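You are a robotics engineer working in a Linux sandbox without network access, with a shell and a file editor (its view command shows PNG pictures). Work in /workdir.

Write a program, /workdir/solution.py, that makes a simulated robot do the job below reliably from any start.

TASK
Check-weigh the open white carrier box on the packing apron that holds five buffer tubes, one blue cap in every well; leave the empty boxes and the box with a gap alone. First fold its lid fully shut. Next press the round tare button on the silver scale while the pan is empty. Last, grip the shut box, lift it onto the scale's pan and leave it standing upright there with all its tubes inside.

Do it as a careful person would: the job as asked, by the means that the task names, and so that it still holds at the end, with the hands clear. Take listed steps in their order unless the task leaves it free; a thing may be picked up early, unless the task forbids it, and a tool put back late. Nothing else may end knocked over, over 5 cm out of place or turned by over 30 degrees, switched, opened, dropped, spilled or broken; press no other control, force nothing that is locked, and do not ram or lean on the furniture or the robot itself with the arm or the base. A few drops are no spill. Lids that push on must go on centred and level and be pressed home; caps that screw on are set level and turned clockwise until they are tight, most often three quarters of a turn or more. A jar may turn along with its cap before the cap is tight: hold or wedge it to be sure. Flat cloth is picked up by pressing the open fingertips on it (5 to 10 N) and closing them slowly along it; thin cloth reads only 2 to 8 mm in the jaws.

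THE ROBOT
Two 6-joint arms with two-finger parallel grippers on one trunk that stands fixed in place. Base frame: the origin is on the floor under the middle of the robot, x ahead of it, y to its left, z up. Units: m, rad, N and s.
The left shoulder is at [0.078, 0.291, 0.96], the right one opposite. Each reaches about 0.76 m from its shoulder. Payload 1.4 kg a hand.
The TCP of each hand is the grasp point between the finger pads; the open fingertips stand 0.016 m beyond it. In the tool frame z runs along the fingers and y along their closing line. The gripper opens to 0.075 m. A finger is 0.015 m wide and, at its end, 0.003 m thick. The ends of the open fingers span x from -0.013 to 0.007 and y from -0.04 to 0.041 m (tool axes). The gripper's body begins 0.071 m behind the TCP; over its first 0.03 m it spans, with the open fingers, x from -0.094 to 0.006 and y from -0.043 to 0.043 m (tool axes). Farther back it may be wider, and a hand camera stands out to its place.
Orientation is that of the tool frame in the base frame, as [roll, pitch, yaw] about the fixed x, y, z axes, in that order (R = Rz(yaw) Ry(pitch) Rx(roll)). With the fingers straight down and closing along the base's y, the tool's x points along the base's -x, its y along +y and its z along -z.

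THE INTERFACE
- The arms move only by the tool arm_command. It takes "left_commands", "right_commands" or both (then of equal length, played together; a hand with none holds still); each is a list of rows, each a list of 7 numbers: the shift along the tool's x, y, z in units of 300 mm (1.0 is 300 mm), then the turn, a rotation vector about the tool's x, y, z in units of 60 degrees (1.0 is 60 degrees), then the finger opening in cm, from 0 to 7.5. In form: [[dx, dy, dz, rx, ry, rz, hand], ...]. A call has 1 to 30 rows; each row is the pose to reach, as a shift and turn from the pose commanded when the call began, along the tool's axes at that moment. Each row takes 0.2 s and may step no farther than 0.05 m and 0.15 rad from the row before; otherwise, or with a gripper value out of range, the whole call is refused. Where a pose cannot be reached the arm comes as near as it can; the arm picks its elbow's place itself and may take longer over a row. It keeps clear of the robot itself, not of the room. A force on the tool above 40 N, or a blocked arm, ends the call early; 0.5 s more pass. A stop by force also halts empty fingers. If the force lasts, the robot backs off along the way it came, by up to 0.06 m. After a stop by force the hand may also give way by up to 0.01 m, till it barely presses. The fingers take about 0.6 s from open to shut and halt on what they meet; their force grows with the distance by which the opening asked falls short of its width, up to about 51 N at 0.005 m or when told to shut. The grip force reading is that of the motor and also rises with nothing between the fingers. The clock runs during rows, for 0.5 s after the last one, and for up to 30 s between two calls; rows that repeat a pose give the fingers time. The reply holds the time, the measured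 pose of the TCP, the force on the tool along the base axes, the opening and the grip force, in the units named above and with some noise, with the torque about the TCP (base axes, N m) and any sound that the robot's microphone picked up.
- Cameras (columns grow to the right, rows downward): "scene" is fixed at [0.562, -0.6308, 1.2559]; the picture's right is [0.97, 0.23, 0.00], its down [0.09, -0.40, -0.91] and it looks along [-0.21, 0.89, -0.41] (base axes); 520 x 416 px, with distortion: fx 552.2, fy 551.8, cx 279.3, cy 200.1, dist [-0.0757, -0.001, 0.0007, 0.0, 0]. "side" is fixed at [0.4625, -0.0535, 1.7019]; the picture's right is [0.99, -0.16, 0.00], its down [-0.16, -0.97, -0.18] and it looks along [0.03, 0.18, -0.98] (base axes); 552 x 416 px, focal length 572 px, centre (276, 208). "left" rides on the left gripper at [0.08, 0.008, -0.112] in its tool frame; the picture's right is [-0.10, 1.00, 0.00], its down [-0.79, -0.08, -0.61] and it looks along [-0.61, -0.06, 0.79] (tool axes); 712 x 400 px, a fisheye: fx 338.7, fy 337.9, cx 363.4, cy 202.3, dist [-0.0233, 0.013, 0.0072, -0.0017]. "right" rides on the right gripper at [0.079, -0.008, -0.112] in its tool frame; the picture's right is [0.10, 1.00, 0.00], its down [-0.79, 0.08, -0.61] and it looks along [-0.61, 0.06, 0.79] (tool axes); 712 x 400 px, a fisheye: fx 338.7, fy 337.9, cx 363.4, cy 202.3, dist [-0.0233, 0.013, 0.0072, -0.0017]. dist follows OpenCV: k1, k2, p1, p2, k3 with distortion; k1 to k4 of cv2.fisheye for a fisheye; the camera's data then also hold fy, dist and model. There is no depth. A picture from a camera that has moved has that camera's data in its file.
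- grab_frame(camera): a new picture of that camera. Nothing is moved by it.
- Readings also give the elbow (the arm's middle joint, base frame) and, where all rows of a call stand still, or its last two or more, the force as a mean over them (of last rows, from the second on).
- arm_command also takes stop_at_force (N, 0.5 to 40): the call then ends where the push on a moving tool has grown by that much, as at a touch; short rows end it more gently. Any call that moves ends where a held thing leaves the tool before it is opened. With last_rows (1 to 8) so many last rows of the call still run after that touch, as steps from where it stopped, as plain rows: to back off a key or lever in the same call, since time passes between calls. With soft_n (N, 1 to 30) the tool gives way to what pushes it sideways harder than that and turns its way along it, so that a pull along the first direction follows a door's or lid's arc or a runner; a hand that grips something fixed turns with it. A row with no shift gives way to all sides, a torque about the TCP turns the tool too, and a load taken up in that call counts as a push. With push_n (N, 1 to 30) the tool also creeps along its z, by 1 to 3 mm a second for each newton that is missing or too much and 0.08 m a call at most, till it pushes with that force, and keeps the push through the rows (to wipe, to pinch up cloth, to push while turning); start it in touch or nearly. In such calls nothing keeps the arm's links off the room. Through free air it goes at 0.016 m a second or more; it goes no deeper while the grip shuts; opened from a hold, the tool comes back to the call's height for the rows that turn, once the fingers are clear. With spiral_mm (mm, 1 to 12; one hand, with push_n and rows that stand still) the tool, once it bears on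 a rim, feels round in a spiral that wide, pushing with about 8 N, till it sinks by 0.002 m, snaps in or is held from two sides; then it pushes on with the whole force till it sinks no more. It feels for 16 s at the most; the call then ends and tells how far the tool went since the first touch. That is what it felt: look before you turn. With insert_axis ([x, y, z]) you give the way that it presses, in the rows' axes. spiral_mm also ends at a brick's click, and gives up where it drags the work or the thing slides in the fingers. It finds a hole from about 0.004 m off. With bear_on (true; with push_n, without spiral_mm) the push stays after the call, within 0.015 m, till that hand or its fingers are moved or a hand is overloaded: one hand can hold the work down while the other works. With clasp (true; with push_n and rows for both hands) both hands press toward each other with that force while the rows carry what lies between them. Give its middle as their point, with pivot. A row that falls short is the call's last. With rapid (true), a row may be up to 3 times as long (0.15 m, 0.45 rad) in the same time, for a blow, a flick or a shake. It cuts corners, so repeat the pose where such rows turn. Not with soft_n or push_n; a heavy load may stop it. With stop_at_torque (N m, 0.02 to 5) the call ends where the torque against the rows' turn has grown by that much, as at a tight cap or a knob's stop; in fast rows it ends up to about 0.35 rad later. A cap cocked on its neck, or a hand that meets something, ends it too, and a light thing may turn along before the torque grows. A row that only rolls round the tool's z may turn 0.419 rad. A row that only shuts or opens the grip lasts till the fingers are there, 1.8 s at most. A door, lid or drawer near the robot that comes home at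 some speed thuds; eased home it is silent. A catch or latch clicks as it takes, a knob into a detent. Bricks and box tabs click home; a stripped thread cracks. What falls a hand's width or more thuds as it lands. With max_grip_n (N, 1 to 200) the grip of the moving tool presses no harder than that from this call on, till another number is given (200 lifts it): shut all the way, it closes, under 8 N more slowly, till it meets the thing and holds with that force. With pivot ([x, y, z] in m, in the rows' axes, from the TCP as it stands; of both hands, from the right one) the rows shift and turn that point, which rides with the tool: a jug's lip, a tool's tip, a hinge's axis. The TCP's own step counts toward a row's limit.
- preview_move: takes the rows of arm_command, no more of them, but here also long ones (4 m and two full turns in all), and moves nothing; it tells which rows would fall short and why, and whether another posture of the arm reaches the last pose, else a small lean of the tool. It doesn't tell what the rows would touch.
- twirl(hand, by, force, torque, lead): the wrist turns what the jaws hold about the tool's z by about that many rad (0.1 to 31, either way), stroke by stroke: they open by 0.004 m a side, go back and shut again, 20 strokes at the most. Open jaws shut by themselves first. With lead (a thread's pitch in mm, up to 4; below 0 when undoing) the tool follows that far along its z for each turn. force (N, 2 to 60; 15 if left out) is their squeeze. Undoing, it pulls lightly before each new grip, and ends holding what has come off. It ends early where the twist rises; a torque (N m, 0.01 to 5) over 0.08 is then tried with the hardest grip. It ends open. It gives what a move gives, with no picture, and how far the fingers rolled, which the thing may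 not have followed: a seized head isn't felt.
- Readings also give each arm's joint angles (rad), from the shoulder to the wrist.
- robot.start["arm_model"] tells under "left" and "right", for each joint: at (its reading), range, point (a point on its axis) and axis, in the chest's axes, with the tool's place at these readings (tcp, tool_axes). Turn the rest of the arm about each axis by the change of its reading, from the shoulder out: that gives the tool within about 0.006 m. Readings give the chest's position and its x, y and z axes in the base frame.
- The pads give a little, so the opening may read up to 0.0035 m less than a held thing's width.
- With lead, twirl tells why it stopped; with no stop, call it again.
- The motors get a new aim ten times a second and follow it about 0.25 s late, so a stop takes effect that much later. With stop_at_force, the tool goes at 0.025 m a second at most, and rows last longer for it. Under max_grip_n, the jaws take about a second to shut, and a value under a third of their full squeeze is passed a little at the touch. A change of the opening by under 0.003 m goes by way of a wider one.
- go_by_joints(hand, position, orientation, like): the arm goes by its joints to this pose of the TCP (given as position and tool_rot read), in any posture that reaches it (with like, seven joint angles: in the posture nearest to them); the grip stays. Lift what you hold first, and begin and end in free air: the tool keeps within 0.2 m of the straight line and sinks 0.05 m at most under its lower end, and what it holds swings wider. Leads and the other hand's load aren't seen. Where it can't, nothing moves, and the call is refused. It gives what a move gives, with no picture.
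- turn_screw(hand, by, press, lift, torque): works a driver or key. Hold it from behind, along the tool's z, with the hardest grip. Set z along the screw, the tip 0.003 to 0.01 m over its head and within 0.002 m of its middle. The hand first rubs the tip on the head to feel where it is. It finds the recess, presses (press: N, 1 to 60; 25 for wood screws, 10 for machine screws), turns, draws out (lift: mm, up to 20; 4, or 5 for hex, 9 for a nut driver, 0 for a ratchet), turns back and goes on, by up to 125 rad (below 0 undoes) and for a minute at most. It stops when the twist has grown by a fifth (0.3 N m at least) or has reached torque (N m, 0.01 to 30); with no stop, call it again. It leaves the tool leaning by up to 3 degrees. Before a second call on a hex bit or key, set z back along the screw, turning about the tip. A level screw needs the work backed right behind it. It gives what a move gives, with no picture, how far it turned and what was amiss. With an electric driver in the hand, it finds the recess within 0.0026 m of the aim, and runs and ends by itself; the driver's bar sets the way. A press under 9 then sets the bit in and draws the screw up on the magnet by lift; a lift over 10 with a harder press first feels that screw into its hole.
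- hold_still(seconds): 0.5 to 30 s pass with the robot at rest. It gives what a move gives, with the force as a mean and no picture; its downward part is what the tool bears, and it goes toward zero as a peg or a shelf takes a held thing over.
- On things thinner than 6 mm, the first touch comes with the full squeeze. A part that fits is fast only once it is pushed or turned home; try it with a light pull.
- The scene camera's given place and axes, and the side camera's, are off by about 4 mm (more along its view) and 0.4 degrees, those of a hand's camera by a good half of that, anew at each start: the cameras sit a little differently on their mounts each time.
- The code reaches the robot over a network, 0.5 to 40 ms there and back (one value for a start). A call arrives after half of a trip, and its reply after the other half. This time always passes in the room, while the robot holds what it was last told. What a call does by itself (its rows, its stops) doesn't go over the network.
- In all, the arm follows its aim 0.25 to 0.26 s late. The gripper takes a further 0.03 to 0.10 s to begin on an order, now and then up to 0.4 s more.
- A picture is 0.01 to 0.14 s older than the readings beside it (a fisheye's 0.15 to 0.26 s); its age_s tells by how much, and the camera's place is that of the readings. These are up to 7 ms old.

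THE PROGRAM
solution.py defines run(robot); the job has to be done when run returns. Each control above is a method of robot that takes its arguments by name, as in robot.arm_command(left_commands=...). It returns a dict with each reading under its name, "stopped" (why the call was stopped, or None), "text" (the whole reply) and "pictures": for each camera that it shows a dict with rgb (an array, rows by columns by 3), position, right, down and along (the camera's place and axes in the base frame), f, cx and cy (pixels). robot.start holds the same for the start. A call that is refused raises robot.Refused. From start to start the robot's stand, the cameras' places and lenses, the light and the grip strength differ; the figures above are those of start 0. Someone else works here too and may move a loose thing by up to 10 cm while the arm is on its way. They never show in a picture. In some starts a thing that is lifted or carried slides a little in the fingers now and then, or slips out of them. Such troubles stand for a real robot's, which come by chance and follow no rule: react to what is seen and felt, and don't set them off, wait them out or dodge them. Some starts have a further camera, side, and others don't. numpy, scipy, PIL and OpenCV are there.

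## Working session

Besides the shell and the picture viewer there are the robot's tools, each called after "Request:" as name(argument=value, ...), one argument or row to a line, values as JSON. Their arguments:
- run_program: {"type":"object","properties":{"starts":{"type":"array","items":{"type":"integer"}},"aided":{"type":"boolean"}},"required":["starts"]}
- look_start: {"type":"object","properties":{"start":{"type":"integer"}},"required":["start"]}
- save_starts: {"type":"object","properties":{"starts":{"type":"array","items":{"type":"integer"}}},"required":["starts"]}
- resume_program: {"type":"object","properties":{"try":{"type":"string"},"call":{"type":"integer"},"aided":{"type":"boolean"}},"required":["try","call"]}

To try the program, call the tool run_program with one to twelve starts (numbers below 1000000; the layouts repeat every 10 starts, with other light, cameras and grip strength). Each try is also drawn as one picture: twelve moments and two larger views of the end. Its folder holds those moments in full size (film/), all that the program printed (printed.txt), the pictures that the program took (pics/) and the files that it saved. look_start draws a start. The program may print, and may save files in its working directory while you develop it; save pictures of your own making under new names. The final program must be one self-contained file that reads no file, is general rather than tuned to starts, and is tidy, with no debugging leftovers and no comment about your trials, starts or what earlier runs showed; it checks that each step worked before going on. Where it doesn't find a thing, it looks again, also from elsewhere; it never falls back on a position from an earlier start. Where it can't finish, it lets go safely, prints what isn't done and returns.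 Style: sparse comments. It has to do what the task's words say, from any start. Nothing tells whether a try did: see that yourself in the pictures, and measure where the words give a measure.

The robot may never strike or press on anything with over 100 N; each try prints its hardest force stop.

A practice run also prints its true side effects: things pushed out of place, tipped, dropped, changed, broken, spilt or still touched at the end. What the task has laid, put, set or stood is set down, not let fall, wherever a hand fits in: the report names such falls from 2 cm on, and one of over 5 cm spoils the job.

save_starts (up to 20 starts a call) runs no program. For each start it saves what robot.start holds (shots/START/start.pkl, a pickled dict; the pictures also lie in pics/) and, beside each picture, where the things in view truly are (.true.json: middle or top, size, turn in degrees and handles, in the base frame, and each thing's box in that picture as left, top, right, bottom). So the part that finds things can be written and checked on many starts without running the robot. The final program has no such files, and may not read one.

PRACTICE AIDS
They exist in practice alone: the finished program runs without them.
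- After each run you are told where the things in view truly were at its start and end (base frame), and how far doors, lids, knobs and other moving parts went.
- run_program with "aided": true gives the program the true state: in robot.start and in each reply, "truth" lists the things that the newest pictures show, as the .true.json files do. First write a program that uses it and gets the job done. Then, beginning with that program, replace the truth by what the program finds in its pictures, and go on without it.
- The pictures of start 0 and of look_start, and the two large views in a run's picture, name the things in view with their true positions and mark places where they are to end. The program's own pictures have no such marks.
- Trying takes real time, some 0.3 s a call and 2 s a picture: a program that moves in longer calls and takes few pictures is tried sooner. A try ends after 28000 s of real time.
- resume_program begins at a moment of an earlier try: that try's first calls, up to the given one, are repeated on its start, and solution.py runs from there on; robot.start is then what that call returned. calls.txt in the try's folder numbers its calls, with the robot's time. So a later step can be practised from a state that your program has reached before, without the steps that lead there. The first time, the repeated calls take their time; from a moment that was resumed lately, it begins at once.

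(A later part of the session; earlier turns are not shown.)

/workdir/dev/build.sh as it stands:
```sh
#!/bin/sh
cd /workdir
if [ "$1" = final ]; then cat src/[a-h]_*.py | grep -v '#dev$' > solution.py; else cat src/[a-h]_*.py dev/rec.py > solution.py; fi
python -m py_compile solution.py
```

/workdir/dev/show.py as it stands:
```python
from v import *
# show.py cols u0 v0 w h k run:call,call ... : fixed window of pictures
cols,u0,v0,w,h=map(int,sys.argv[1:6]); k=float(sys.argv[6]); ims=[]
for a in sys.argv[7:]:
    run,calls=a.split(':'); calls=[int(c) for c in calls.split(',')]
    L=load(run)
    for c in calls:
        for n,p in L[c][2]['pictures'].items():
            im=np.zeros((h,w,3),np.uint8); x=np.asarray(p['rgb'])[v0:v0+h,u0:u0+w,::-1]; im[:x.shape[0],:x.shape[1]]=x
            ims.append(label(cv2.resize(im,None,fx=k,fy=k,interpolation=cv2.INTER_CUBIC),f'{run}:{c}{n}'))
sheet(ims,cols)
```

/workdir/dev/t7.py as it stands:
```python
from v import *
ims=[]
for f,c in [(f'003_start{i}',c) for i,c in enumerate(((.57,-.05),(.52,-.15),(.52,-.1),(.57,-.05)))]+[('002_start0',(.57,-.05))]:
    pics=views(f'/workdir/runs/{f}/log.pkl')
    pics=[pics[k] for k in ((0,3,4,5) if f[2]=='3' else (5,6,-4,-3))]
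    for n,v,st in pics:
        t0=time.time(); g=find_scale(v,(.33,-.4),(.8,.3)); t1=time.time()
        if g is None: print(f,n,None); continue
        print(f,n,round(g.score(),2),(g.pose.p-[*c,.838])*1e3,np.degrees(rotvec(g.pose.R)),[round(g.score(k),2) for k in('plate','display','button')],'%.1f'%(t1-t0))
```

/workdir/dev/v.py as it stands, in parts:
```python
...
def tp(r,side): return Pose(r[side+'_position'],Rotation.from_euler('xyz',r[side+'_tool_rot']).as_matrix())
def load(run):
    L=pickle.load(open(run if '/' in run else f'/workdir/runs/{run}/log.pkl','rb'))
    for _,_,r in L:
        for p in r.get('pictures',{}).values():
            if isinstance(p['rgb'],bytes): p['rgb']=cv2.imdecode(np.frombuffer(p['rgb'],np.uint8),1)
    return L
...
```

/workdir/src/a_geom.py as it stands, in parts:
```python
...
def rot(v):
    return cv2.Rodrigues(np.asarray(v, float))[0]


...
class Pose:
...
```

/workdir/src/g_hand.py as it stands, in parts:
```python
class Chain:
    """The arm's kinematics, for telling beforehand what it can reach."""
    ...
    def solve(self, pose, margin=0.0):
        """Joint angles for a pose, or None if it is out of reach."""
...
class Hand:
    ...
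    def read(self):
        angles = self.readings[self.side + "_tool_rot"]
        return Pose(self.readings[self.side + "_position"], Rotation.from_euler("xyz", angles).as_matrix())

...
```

```bash
cd /workdir/dev; sed -i 's/^    for _,_,r in L:$/    for r in L:\n        r=r[2] if isinstance(r,tuple) else r/' v.py; python t7.py | grep -v 'scene\|side'
```

```text
003_start0 left 0.5 [ -0.6 -11.   15.3] [-1.  -3.9 -1. ] [0.52, 0.24, 0.91] 0.3
003_start0 right 0.63 [-0.7 -6.8  4.1] [-2.1 -0.3 -1.2] [0.73, 0.51, 0.59] 0.3
003_start1 left 0.55 [-20.8  11.3 -34.7] [ 2.1  3.3 -0.4] [0.71, 0.08, 0.94] 0.3
003_start1 right 0.64 [ 3.9 -3.1 -8.1] [-1.  -0.8  0. ] [0.79, 0.27, 0.91] 0.2
003_start2 left 0.73 [ 0.5  3.7 -3.8] [-0.3  1.2  0.9] [0.75, 0.6, 0.91] 0.3
003_start2 right 0.72 [ -2.4 -17.5 -11.5] [-2.3  1.9 -0.7] [0.87, 0.4, 0.87] 0.3
003_start3 left 0.54 [ -0.7 -10.1  20.9] [-0.8 -3.9  0.9] [0.55, 0.33, 0.91] 0.3
003_start3 right 0.51 [ -9.5  -4.  -15.2] [-3.1  1.4  2.2] [0.65, 0.25, 0.64] 0.3
002_start0 left 0.69 [ 7.8 -8.1 21.6] [-1.6 -3.7 -2.6] [0.71, 0.67, 0.66] 0.2
002_start0 left 0.38 [ 282.9 -251.1  -16.7] [ -1.9  -3.4 -92.4] [0.42, 0.22, 0.57] 0.3
002_start0 right 0.65 [ 1.2 -1.5 -3.3] [ 0.6 -0.2 -1.5] [0.67, 0.53, 0.8] 0.3
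002_start0 right 0.69 [ 4.1 -0.8 -2.8] [ 1.2 -1.3 -1.4] [0.76, 0.48, 0.91] 0.3
```

Request:
run_program(
  starts=[0,1,2],
  aided=true,
)

```text
start 0: the program ran to its end; ended at 132 s after 153 calls; force stops 0; side effects: none; picture: runs/009_start0/film.png
truly, at the start (base frame, m): box lid middle [0.6, 0.167, 0.883], turned to 120.0 degrees (shut 0.0, open 115.0); check scale tare button middle [0.512, -0.095, 0.839], slid to -0.0 (shut 0.0, open 0.002); carrier box middle [0.6, 0.15, 0.845], turned 0.0 degrees; check scale pan top [0.588, -0.05, 0.838], turned -90.0 degrees; packed small tube middle [0.57, 0.15, 0.845], turned 0.0 degrees; packed small tube middle [0.585, 0.15, 0.845], turned 37.0 degrees; packed small tube middle [0.6, 0.15, 0.845], turned 74.0 degrees; packed small tube middle [0.615, 0.15, 0.845], turned 111.0 degrees; check scale middle [0.57, -0.05, 0.829], turned -90.0 degrees; packed small tube middle [0.63, 0.15, 0.845], turned 148.0 degrees; top drawer middle [0.542, 0.19, 0.655], slid to 0.0 (shut 0.0, open 0.34)
truly, at the end (base frame, m): box lid middle [0.587, -0.053, 0.889], turned to -0.0 degrees (shut 0.0, open 115.0); check scale tare button middle [0.512, -0.095, 0.839], slid to -0.0 (shut 0.0, open 0.002); carrier box middle [0.588, -0.051, 0.863], turned -37.0 degrees; check scale pan top [0.588, -0.05, 0.838], turned -90.0 degrees; packed small tube middle [0.564, -0.032, 0.863], turned -38.0 degrees; packed small tube middle [0.576, -0.041, 0.863], turned 0.0 degrees; packed small tube middle [0.588, -0.051, 0.863], turned 37.0 degrees; check scale middle [0.57, -0.05, 0.829], turned -90.0 degrees; packed small tube middle [0.6, -0.06, 0.863], turned 74.0 degrees; packed small tube middle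 [0.612, -0.069, 0.863], turned 109.0 degrees
truly, parts that move: box lid turns from 0 (shut) to 115 (open) degrees: 120 at the start, -0 to 120 on the way, -0 at the end; check scale tare button slides from 0 (shut) to 2 (open) mm: -0 at the start, -0 to 1 on the way, -0 at the end; top drawer slides from 0 (shut) to 340 (open) mm: 0 at the start, 0 to 0 on the way, 0 at the end; box lid turns from 0 (shut) to 115 (open) degrees: 120 at the start, 120 to 120 on the way, 120 at the end; box lid turns from 0 (shut) to 115 (open) degrees: 120 at the start, 120 to 120 on the way, 120 at the end; box lid turns from 0 (shut) to 115 (open) degrees: 120 at the start, 120 to 120 on the way, 120 at the end; box lid turns from 0 (shut) to 115 (open) degrees: 116.6 at the start, 38.9 to 116.6 on the way, 38.9 at the end; box lid turns from 0 (shut) to 115 (open) degrees: 116.6 at the start, 0.2 to 116.6 on the way, 0.2 at the end

start 1: the program ran to its end; ended at 138 s after 158 calls; force stops 0; side effects: none; picture: runs/009_start1/film.png
truly, at the start (base frame, m): box lid middle [0.55, 0.067, 0.883], turned to 120.0 degrees (shut 0.0, open 115.0); check scale tare button middle [0.462, -0.195, 0.839], slid to -0.0 (shut 0.0, open 0.002); carrier box middle [0.55, 0.05, 0.845], turned 0.0 degrees; check scale pan top [0.538, -0.15, 0.838], turned -90.0 degrees; check scale middle [0.52, -0.15, 0.829], turned -90.0 degrees; packed small tube middle [0.52, 0.05, 0.845], turned 0.0 degrees; packed small tube middle [0.535, 0.05, 0.845], turned 37.0 degrees; packed small tube middle [0.55, 0.05, 0.845], turned 74.0 degrees; packed small tube middle [0.565, 0.05, 0.845], turned 111.0 degrees; packed small tube middle [0.58, 0.05, 0.845], turned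 148.0 degrees; loose small tube middle [0.64, -0.102, 0.826], turned 1.0 degrees
truly, at the end (base frame, m): box lid middle [0.543, -0.152, 0.889], turned to 2.9 degrees (shut 0.0, open 115.0); check scale tare button middle [0.462, -0.195, 0.839], slid to -0.0 (shut 0.0, open 0.002); carrier box middle [0.541, -0.15, 0.863], turned 54.0 degrees; check scale pan top [0.538, -0.15, 0.838], turned -90.0 degrees; packed small tube middle [0.523, -0.174, 0.863], turned 52.0 degrees; packed small tube middle [0.532, -0.162, 0.863], turned 90.0 degrees; packed small tube middle [0.541, -0.15, 0.863], turned 127.0 degrees; check scale middle [0.52, -0.15, 0.829], turned -90.0 degrees; packed small tube middle [0.55, -0.138, 0.863], turned 164.0 degrees; packed small tube middle [0.559, -0.126, 0.863], turned -161.0 degrees; racked small tube middle [0.672, -0.226, 0.846], turned -101.0 degrees; racked small tube middle [0.671, -0.2, 0.846], turned -124.0 degrees; racked small tube middle [0.673, -0.252, 0.846], turned -78.0 degrees; racked small tube middle [0.669, -0.174, 0.846], turned -147.0 degrees; racked small tube middle [0.675, -0.278, 0.846], turned -55.0 degrees; loose small tube middle [0.64, -0.102, 0.826], turned 1.0 degrees
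truly, parts that move: box lid turns from 0 (shut) to 115 (open) degrees: 120 at the start, 2.9 to 120 on the way, 2.9 at the end; check scale tare button slides from 0 (shut) to 2 (open) mm: -0 at the start, -0 to 2 on the way, -0 at the end; box lid turns from 0 (shut) to 115 (open) degrees: 120 at the start, 20.4 to 120 on the way, 20.4 at the end; box lid turns from 0 (shut) to 115 (open) degrees: 120 at the start, 120 to 120 on the way, 120 at the end; top drawer slides from 0 (shut) to 340 (open) mm: 0 at the start, 0 to 0 on the way, 0 at the end; check button slides from 0 (shut) to 4 (open) mm: -0 at the start, -0 to -0 on the way, -0 at the end; box lid turns from 0 (shut) to 115 (open) degrees: 120 at the start, 120 to 120 on the way, 120 at the end; box lid turns from 0 (shut) to 115 (open) degrees: 107.5 at the start, 41 to 107.5 on the way, 41 at the end

start 2: the program ran to its end; ended at 131 s after 150 calls; force stops 0; side effects: none; picture: runs/009_start2/film.png
truly, at the start (base frame, m): box lid middle [0.55, 0.117, 0.883], turned to 120.0 degrees (shut 0.0, open 115.0); check scale tare button middle [0.462, -0.145, 0.839], slid to -0.0 (shut 0.0, open 0.002); carrier box middle [0.55, 0.1, 0.845], turned 0.0 degrees; check scale pan top [0.538, -0.1, 0.838], turned -90.0 degrees; packed small tube middle [0.52, 0.1, 0.845], turned 0.0 degrees; packed small tube middle [0.535, 0.1, 0.845], turned 37.0 degrees; packed small tube middle [0.55, 0.1, 0.845], turned 74.0 degrees; packed small tube middle [0.565, 0.1, 0.845], turned 111.0 degrees; check scale middle [0.52, -0.1, 0.829], turned -90.0 degrees; packed small tube middle [0.58, 0.1, 0.845], turned 148.0 degrees; top drawer middle [0.492, 0.14, 0.655], slid to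 0.0 (shut 0.0, open 0.34); box lid middle [0.702, 0.147, 0.883], turned to 120.0 degrees (shut 0.0, open 115.0); carrier box middle [0.685, 0.145, 0.845], turned -82.0 degrees; loose small tube middle [0.64, -0.052, 0.826], turned 1.0 degrees
truly, at the end (base frame, m): box lid middle [0.533, -0.101, 0.889], turned to 0.0 degrees (shut 0.0, open 115.0); check scale tare button middle [0.462, -0.145, 0.839], slid to -0.0 (shut 0.0, open 0.002); carrier box middle [0.535, -0.1, 0.863], turned -57.0 degrees; check scale pan top [0.538, -0.1, 0.838], turned -90.0 degrees; packed small tube middle [0.535, -0.1, 0.863], turned 17.0 degrees; packed small tube middle [0.527, -0.087, 0.863], turned -20.0 degrees; packed small tube middle [0.543, -0.113, 0.863], turned 54.0 degrees; packed small tube middle [0.519, -0.075, 0.863], turned -58.0 degrees; packed small tube middle [0.552, -0.126, 0.863], turned 91.0 degrees; check scale middle [0.52, -0.1, 0.829], turned -90.0 degrees; racked small tube middle [0.675, -0.228, 0.846], turned -55.0 degrees; racked small tube middle [0.673, -0.202, 0.846], turned -78.0 degrees; racked small tube middle [0.672, -0.176, 0.846], turned -101.0 degrees; top drawer middle [0.492, 0.14, 0.655], slid to 0.0 (shut 0.0, open 0.34); racked small tube middle [0.671, -0.15, 0.846], turned -124.0 degrees; box lid middle [0.702, 0.147, 0.883], turned to 120.0 degrees (shut 0.0, open 115.0)
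truly, parts that move: box lid turns from 0 (shut) to 115 (open) degrees: 120 at the start, 120 to 120 on the way, 120 at the end; check scale tare button slides from 0 (shut) to 2 (open) mm: -0 at the start, -0 to 1.9 on the way, -0 at the end; top drawer slides from 0 (shut) to 340 (open) mm: 0 at the start, 0 to 0 on the way, 0 at the end; box lid turns from 0 (shut) to 115 (open) degrees: 120 at the start, 120 to 120 on the way, 120 at the end; box lid turns from 0 (shut) to 115 (open) degrees: 120 at the start, -0 to 120 on the way, 0 at the end; box lid turns from 0 (shut) to 115 (open) degrees: 120 at the start, 120 to 120 on the way, 120 at the end; box lid turns from 0 (shut) to 115 (open) degrees: 115.6 at the start, 22.1 to 115.6 on the way, 22.1 at the end; box lid turns from 0 (shut) to 115 (open) degrees: 16.7 at the start, 16.6 to 16.7 on the way, 16.6 at the end
```

```bash
cd /workdir; cut -c1-170 runs/009_start1/notes.txt
```

```text
  4 open? 0.09 ((0.72 0.91 0.00) (0.55 0.01 0.03)) [16.  16.6 12.9 13.4 14.6] [540  59 844][ 2  5 -3] 
  4 swing left 40 
  7 box 120 0.84 gap 44.7 d [2.3 6.9 3. ] [1.3 0.4 1.2] | lid 120.0 [550  50 845] 0 0
 11 box 120 0.77 gap 23.3 d [-0.3  0.9 -1.4] [-1.7 -0.1 -0.1] | lid 120.0 [550  50 845] 0 0
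 14 box 120 0.79 gap 25.2 d [ 1.4 -1.1 -1.5] [ 1.8 -0.5  0.1] | lid 120.0 [550  50 845] 0 0
 17 box 120 0.82 gap 34.1 d [-0.5 -1.4  1.1] [-0.8  0.2 -0.2] | lid 120.0 [550  50 845] 0 0
 20 box 115 0.77 gap 39.0 d [-1.  -1.4  1.4] [-1.2  0.2 -0.4] | lid 120.0 [550  50 845] 0 0
 23 box 100 0.75 gap 42.6 d [-1.1 -2.2  1.7] [-0.5  0.3 -0.1] | lid 107.4 [550  49 845] 0 0
 26 box 90 0.74 gap 42.2 d [ 0.3 -2.   1.3] [-0.4  0.1 -0.3] | lid 95.6 [550  49 845] 0 0
 29 box 80 0.68 gap 42.3 d [-1.  -2.2  2.5] [-0.5  0.5 -0.1] | lid 79.8 [550  49 845] 0 0
 32 box 70 0.66 gap 46.4 d [ 2.9 -1.5  1. ] [-0.9 -0.3 -0.5] | lid 66.6 [550  49 845] 0 0
 35 box 50 0.62 gap 47.3 d [ 6.4 -0.2 -1.4] [-1.   0.6 -0.8] | lid 44.6 [550  49 845] 0 0
 38 box 30 0.54 gap 27.7 d [-3.6 -5.3  0.9] [ 4.  -1.7 -0.8] | lid 41.0 [550  49 845] 0 0
 42 box 30 0.54 gap 36.2 d [13.  -4.7 -1.2] [1.7 2.2 0.2] | lid 41.0 [550  49 845] 0 0
 42 tuck left 35 
 45 box 35 0.65 gap 39.0 d [-6.7  4.6 -2.2] [-4.5 -4.2 -0.3] | lid 41.0 [550  49 845] 0 0
 48 box 35 0.67 gap 26.8 d [-9.  -2.5  8.7] [ 1.1 -3.1 -0.7] | lid 28.1 [550  50 845] 0 0
 50 push [ 0.2 -2.4  8.6] [-0.2 -0.   5.5]  
 52 box 35 0.73 gap 27.7 d [ 2.5 -1.6 -7.1] [1.3 3.5 0.8] | lid 28.1 [550  50 845] 0 0
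 53 push [-0.1 -2.1  5.5] [ 0.1 -0.3  4.6]  
 55 box 30 0.69 gap 29.3 d [ 1.1 -1.6 -2.6] [ 1.  -1.9  0.7] | lid 28.1 [550  50 845] 0 0
 56 push [-0.3 -2.   3.4] [ 0.4 -0.4  2.7]  
 58 box 30 0.72 gap 28.5 d [ 2.3 -1.5 -5.1] [0.9 0.3 0.6] | lid 28.1 [550  50 845] 0 0
 59 push [-0.2 -1.9 -0.7] [ 0.3 -0.5  2.9]  
 61 box 30 0.71 gap 21.0 d [ 3.1 -1.9 -5.6] [1.  1.  0.7] | lid 20.4 [550  50 845] 0 0
 62 push [ 1.  -2.9 -1. ] [-0.7  0.5 -0.8]  
 64 box 20 0.78 gap 19.8 d [ 4.1 -2.4 -5.7] [0.8 0.7 0.6] | lid 19.4 [552  49 845] 0 0
 65 push [ 2.  -3.6 -2. ] [-1.6  1.2 -3.8]  
 67 box 20 0.76 gap 16.7 d [ 6. -3. -9.] [1.4 4.8 0.6] | lid 16.4 [553  48 845] 0 0
 68 push [ 3.3 -4.8 -2.6] [-2.7  2.3 -7.2]  
 70 box 15 0.80 gap 15.0 d [ 7.5 -3.7 -9.3] [1.8 4.3 0.5] | lid 14.8 [554  48 845] 0 0
 71 push [ 3.9 -4.4 -3.8] [ -3.3   1.9 -10. ]  
 73 box 15 0.74 gap 10.4 d [ 7.8 -3.4 -9.2] [1.4 4.9 0.4] | lid 10.6 [554  48 845] 0 0
 74 push [ 4.6 -5.2 -5.9] [ -3.9   2.7 -11.8]  
 76 box 10 0.75 gap 2.3 d [  9.3  -3.7 -10.1] [1.2 4.8 0.4] | lid 3.0 [555  48 845] 0 0
 80 box 0 0.82 gap 0.23 d [  4.6   0.3 -10.9] [1.9 4.3 0.5] | lid 2.9 [553  49 845] 0 0
 85 scale? (0.73 0.66 0.76 0.90 [ 520 -150  836][1 1 0]) 
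 85 tare right 10 
 88 scale 0.68 0.75 0.46 0.92 d [ 0.3  1.3 -6.8] [ 0.6 -0.4 -0.3] 
 91 scale 0.69 0.77 0.55 0.76 d [-0.7  1.7  2.1] [-0.9 -0.  -0.1] 
 94 scale 0.66 0.63 0.66 0.70 d [-1.9  1.7  1.3] [0.5 2.1 0.7] 
 96 push [0.8 1.4 4.4] [-2.1  2.2 -3.5]  
 97 push [1.8 1.7 3.2] [-3.   1.9 -5.3]  
 98 push [2.1 1.8 2. ] [-3.3  1.8 -7.1]  
 99 push [2.  1.5 0.5] [-3.2  2.1 -8.6] click 
101 weigh right 47 55 
104 scale 0.72 0.73 0.72 0.72 d [ 5.1 -5.7  0.6] [-1.6 -2.  -0.7] 
108 box 0 0.72 gap 1.6 d [-2.6 -7.  13.8] [ 0.9 -1.1  0.9] | lid 2.9 [553  49 845] 0 0
111 box 0 0.85 gap 2.6 d [ 1.  -0.  -2.7] [-0.3  3.7 -1.5] | lid 2.9 [553  49 845] 0 0
114 box 0 0.71 gap 13.6 d [-0.4 -0.4 -3.3] [ 0.2  2.  -0.7] | lid 2.9 [553  49 845] 0 0
117 gripped 0.02 10.7 
119 box 0 0.60 gap 19.6 d [4.  2.1 1.4] [-2.1 -1.4 -1.5] | lid 2.9 [553  49 846] -3 1
122 box 0 0.64 gap 51.2 d [-1.5 -0.8  0.6] [2.3 0.6 0.6] | lid 2.9 [552  47 881] -3 1
122 carry 0 21.5 [-16.8   1.1 -11.9] 
125 box 0 0.52 gap 54.4 d [-2.4 -0.6  1.2] [-0.3 -2.6 -0.1] | lid 2.9 [547 -20 883] 16 2
125 carry 0.33 21.5 [-16.    0.4 -14.5] 
128 box 0 0.57 gap 52.9 d [-1.9 -0.7  0.1] [ 0.1 -0.5  0. ] | lid 2.9 [542 -87 885] 35 2
128 carry 0.66 21.5 [-14.7  -0.2 -15.8] 
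130 scale 0.48 0.69 0.00 0.00 d [11.1 -2.4 -3.7] [ 2.6 -0.8  2.8] 
133 box 0 0.71 gap 54.7 d [-0.4  0.   0.4] [0.2 0.3 0.3] | lid 2.9 [ 533 -156  884] 54 6
133 carry 1 21.5 [-14.7  -0.2 -16.4] 
135 scale 0.60 0.49 0.81 0.26 d [-8.8  2.  -2.4] [-1.6 -1.9 -3.1] 
136 down [ 0.9 -0.9  2.3] [ 0.7  1.4 -3.2] 
138 scale 0.64 0.50 0.93 0.36 d [-0.3  3.7 -2. ] [ 0.1 -0.2  0.7] 
139 down [-0.1 -0.3 -1.4] [-2.1  1.2 -6.2] 
141  | lid 2.9 [ 539 -152  867] 54 1
142 down [-0.2  0.2 -0.1] [-2.9  1.3 -4.7] 
144  | lid 2.9 [ 539 -152  864] 54 1
145 down [1.9 0.9 2.5] [-5.9  0.3 -9.8] 
147  | lid 2.9 [ 541 -151  863] 54 0
152 box 0 0.87 gap 1.5 d [-0.6 -4.4  2.6] [-0.7 -0.6 -0.1] | lid 2.9 [ 541 -150  863] 54 0
155 box 0 0.93 gap 0.00 d [-1.8  2.1  1.2] [-0.1  0.2  0.3] | lid 2.9 [ 541 -150  863] 54 0
157 scale 0.71 0.68 0.72 0.80 d [-1.2 -0.1 -0. ] [ 0.3  0.5 -0.4] 
```

```bash
cd /workdir; for i in 0 2; do sed -n '/box 30/,/weigh/p' runs/009_start$i/notes.txt | cut -c1-130; echo; done
```

```text
 38 box 30 0.59 gap 39.4 d [-2.6 -2.6  3.3] [-0.3  0.2  0.4] | lid 40.1 [600 148 845] 0 0
 42 box 30 0.61 gap 35.4 d [12.4  2.7 -6.1] [-5.9  0.5  0.2] | lid 38.9 [600 148 845] 0 0
 42 tuck left 35 
 45 box 35 0.81 gap 36.5 d [-10.7  -4.6   5.2] [ 5.6  0.4 -0. ] | lid 38.9 [600 148 845] 0 0
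 48 box 35 0.75 gap 36.8 d [-0.5 -1.1  0.3] [-1.5 -1.7  0.1] | lid 38.9 [600 148 845] 0 0
 51 push [ 1.2 -2.  12.4] [1.6 0.7 6.8]  
 53 box 35 0.53 gap 11.3 d [-2.2  2.2  1.7] [2.3 1.5 0.4] | lid 11.3 [598 149 845] 0 0
 54 push [ 0.7 -1.9  9.9] [2.1 0.5 5.3]  
 56 box 10 0.77 gap 10.7 d [-2.7  2.3  2.8] [2.2 0.4 0.2] | lid 11.3 [598 149 845] 0 0
 57 push [ 2.5 -2.1  9.7] [0.4 0.7 1.6]  
 59 box 10 0.75 gap 11.5 d [-3.   1.9  3. ] [2.1 0.4 0.1] | lid 11.3 [598 149 845] 0 0
 60 push [ 3.4 -2.6  7.6] [-0.4  1.2 -0.3]  
 62 box 10 0.71 gap 9.0 d [-1.8  1.8  2.8] [2.2 0.4 0.3] | lid 8.7 [599 149 845] 0 0
 63 push [ 4.2 -3.2  5.3] [-1.   1.8 -2. ] thud 
 65 box 10 0.56 gap 3.1 d [-0.3  1.4  8.7] [ 2.4  1.6 -0.4] | lid 0.2 [600 149 845] 0 0
 66 push [ 6.7 -3.2  5.1] [-3.4  1.9 -5.7]  
 68 box 5 0.58 gap 0.03 d [2.1 0.9 7.7] [ 2.4  1.  -0.2] | lid -0.0 [603 148 845] 0 0
 73 box 0 0.80 gap 0.00 d [-2.1 -2.2  1.8] [2.1 0.9 0. ] | lid -0.0 [602 149 845] 0 0
 78 scale? (0.62 0.81 0.36 0.60 [570 -53 841][-1  0 -1]) 
 78 tare right 20 
 81 scale 0.72 0.78 0.57 0.84 d [ 5.5  1.4 -8.3] [ 2.5 -0.7 -0.8] 
 84 scale 0.66 0.73 0.60 0.62 d [-0.1  1.3  2.9] [-0.7  0.3 -0.2] 
 87 scale 0.65 0.72 0.59 0.60 d [-1.3  2.6 -0.7] [-0.2  0.1  0.3] 
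 90 push [1.  0.6 7.9] [-1.2  1.6 -5.9]  
 91 push [2.6 1.9 6.3] [-2.7  0.4 -7.3]  
 92 push [2.6 2.  4.3] [-2.7  0.3 -8.3]  
 93 push [2.6 1.7 1.7] [-2.7  0.6 -8.7] click 
 95 weigh left 43 35 

 38 box 30 0.43 gap 24.7 d [-3.9 -3.2  2.9] [3.  0.9 0.2] | lid 22.2 [550  99 845] 0 0
 42 box 30 0.66 gap 20.9 d [-4.4 -0.1  3.5] [-0.2  0.6  0.4] | lid 22.1 [550  99 845] 0 0
 42 tuck left 30 
 45 box 20 0.67 gap 19.6 d [ 1.6  2.3 -1.2] [ 0.6 -0.3  0.2] | lid 22.1 [550  99 845] 0 0
 48 box 20 0.75 gap 21.4 d [-0.7 -0.5  0.7] [0.8 0.1 0.2] | lid 22.1 [550  99 845] 0 0
 50 push [-0.4 -2.1  9.6] [-0.9  0.6 -8.5]  
 52 box 20 0.77 gap 20.9 d [-0.8 -2.3  1.1] [-0.6 -2.  -0.5] | lid 22.1 [550  99 845] 0 0
 53 push [ 0.4 -2.9  6.3] [-1.6  1.4 -9.2]  
 55 box 20 0.78 gap 16.5 d [-0.1 -2.8 -0.2] [-0.3  0.  -0.7] | lid 16.6 [551  98 845] 0 0
 56 push [ 1.3 -3.1  5.3] [ -2.5   1.6 -12.2]  
 58 box 15 0.75 gap 11.2 d [ 0.9 -2.6 -0.5] [-0.5 -0.6 -0.8] | lid 11.2 [552  98 845] 0 0
 59 push [ 2.3 -3.3  2. ] [ -3.4   1.7 -12.9]  
 61 box 10 0.71 gap 0.00 d [ 1.7 -2.5 -2. ] [-0.7 -0.7 -0.8] | lid 0.6 [553  98 845] 0 0
 66 box 0 0.90 gap 0.00 d [ 3.4 -3.1  0.2] [-0.7 -0.2 -0.7] | lid -0.0 [554  98 845] 0 0
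 71 scale? (0.74 0.91 0.45 0.77 [ 515 -114  828][-3  2 -1]) 
 71 tare right 10 
 74 scale 0.71 0.73 0.57 0.94 d [ 2.   0.  -3.2] [ 2.5 -0.8 -0.3] 
 77 scale 0.67 0.73 0.55 0.72 d [-0.1  1.7  2.1] [-0.5  1.4  0.1] 
 80 scale 0.64 0.73 0.62 0.43 d [-0.5  0.5  0.7] [-0.5  0.2  0.3] 
 84 push [-1.7 -0.3  4.9] [ 1.1 -0.2  4.5]  
 85 push [-0.3  0.   4.6] [-0.2 -0.4  1.8]  
 86 push [ 0.1 -0.5  2.7] [-0.6  0.1  0.7]  
 87 push [ 0.1 -0.4  1.7] [-0.5  0.  -1.3] click 
 89 weigh left 43 55 
```

```bash
cd /workdir/dev; cat > trace.py <<'E'
from v import *
exec(open('/workdir/src/g_hand.py').read())
run,side,a,b=sys.argv[1],sys.argv[2],int(sys.argv[3]),int(sys.argv[4])
L=load(run); st=L[0][2]; ch=Chain(st,side); aim=tp(st,side); q=ch.solve(aim)
for k,(n,kw,r) in enumerate(L):
    if n=='arm_command' and side+'_commands' in kw:
        row=np.array(kw[side+'_commands'][-1]); aim=Pose(aim(row[:3]*.3),aim.R@rot(row[3:6]*np.radians(60)))
        if r['stopped']: aim=tp(r,side)
    elif n!='hold_still': continue
    P=tp(r,side); q1=ch.solve(P); qa=ch.solve(aim)
    if a<=k<=b: print(k,n[:4],len(kw.get(side+'_commands',[])),'aim',aim.p*1e3,'at',P.p*1e3,'dq',np.round((q1-q)*1e3).astype(int),'lag',np.round((qa-q1)*1e3).astype(int),'F',np.array(r[side+'_force']),r.get('heard',''),r['stopped'] or '')
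    q=q1
E
python trace.py 009_start0 left 43 70
```

```text
43 arm_ 4 aim [579.8 154.6 914.9] at [578.3 153.5 918. ] dq [-129   49  -70  -52 -416 -379] lag [ -5  15 -15  10  -7  -4] F [-2.2  0.9  0.2]  
44 hold 0 aim [579.8 154.6 914.9] at [578.4 153.8 918.1] dq [ 0  0 -1  1  1  0] lag [ -4  14 -15   9  -8  -4] F [-3.8  0.9 -0.1]  
46 arm_ 2 aim [601.8 143.8 906.9] at [601.3 143.6 912.1] dq [  36  150 -242  128   94  -26] lag [  2  18 -16  11   8  -4] F [-11.    4.   -0.8]  
47 hold 0 aim [601.8 143.8 906.9] at [601.4 143.6 912.3] dq [-1  0  0  0 -2 -1] lag [  3  18 -15  11  10  -3] F [-6.3  3.2 -0.8]  
49 arm_ 1 aim [599.9 144.4 910.8] at [598.7 144.1 901.9] dq [  -5  -32  107 -100  -15    8] lag [ -2 -18   3  -4  -3   4] F [ 9.2 -3.   0.7]  
50 arm_ 1 aim [602.2 145.  915.9] at [599.7 144.2 906.1] dq [ 0 -9  3 -6  2  2] lag [ -2 -11 -12   6   3   3] F [ 0.1  0.  -0.6]  
51 arm_ 2 aim [602.2 145.  911.9] at [600.6 144.3 905.1] dq [  0   0   6 -11   1   1] lag [-2 -9 -6  3  2  2] F [ 3.3 -1.8  0.4]  
52 hold 0 aim [602.2 145.  911.9] at [600.5 144.3 905.2] dq [0 0 0 0 0 0] lag [-2 -8 -7  3  2  2] F [ 5.4 -2.2 -0.6]  
54 arm_ 2 aim [602.2 145.  907.9] at [600.1 144.5 902.6] dq [ -1  -2  16 -16  -2  -1] lag [ -1  -4 -10   4   4   3] F [ 4.3 -1.9  0.1]  
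55 hold 0 aim [602.2 145.  907.9] at [600.1 144.5 902.6] dq [0 0 0 0 0 0] lag [ -1  -4 -10   4   4   3] F [ 5.5 -1.6  1.6]  
57 arm_ 2 aim [602.2 145.  903.9] at [601.8 144.3 902.3] dq [-1  3 -2 -7 -1 -1] lag [ 0 -4  3 -3  4  4] F [ 3.5 -1.7  0.4]  
58 hold 0 aim [602.2 145.  903.9] at [601.8 144.3 902.3] dq [0 0 0 0 0 0] lag [ 0 -4  3 -3  4  4] F [ 4.8 -1.7  1.8]  
60 arm_ 2 aim [602.2 145.  899.9] at [602.6 143.8 900.2] dq [  0  -1  13 -20   0   0] lag [-1  0  0  3  4  4] F [ 5.1 -1.7  1.6]  
61 hold 0 aim [602.2 145.  899.9] at [602.6 143.8 900.3] dq [0 0 0 0 0 0] lag [-1  0  1  3  4  4] F [ 4.2 -2.5  2.1]  
63 arm_ 2 aim [602.2 145.  895.9] at [603.2 143.2 897.9] dq [  1  -1  14 -21   2   1] lag [-2  4 -3  9  3  3] F [ 6.1 -2.4  2.5] thud 
64 hold 0 aim [602.2 145.  895.9] at [603.3 143.6 897.9] dq [-1  0  0  0 -1 -1] lag [-1  4 -3 10  3  3] F [ 3.4 -1.3  1.4]  
66 arm_ 2 aim [602.2 145.  891.9] at [605.6 143.1 897.6] dq [ -1   2   4 -16  -1   0] lag [-1  5  4 12  4  4] F [ 6.  -1.1  2.5]  
67 hold 0 aim [602.2 145.  891.9] at [605.7 143.1 897.6] dq [ 0  0 -1  0  0  0] lag [ 0  5  4 12  4  4] F [ 5.1 -1.6  1.9]  
69 arm_ 1 aim [602.2 145.  888.9] at [607.2 142.5 897.7] dq [  0  -2   9 -19   1   1] lag [-1 10  2 20  4  3] F [ 6.4 -2.3  3.6]  
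70 arm_ 5 aim [602.2 145.  925.6] at [599.9 144.4 914.6] dq [  1  -5 -82 135   1   1] lag [ -2 -10 -20  15   3   2] F [-3.3  1.2 -2.8]  
```

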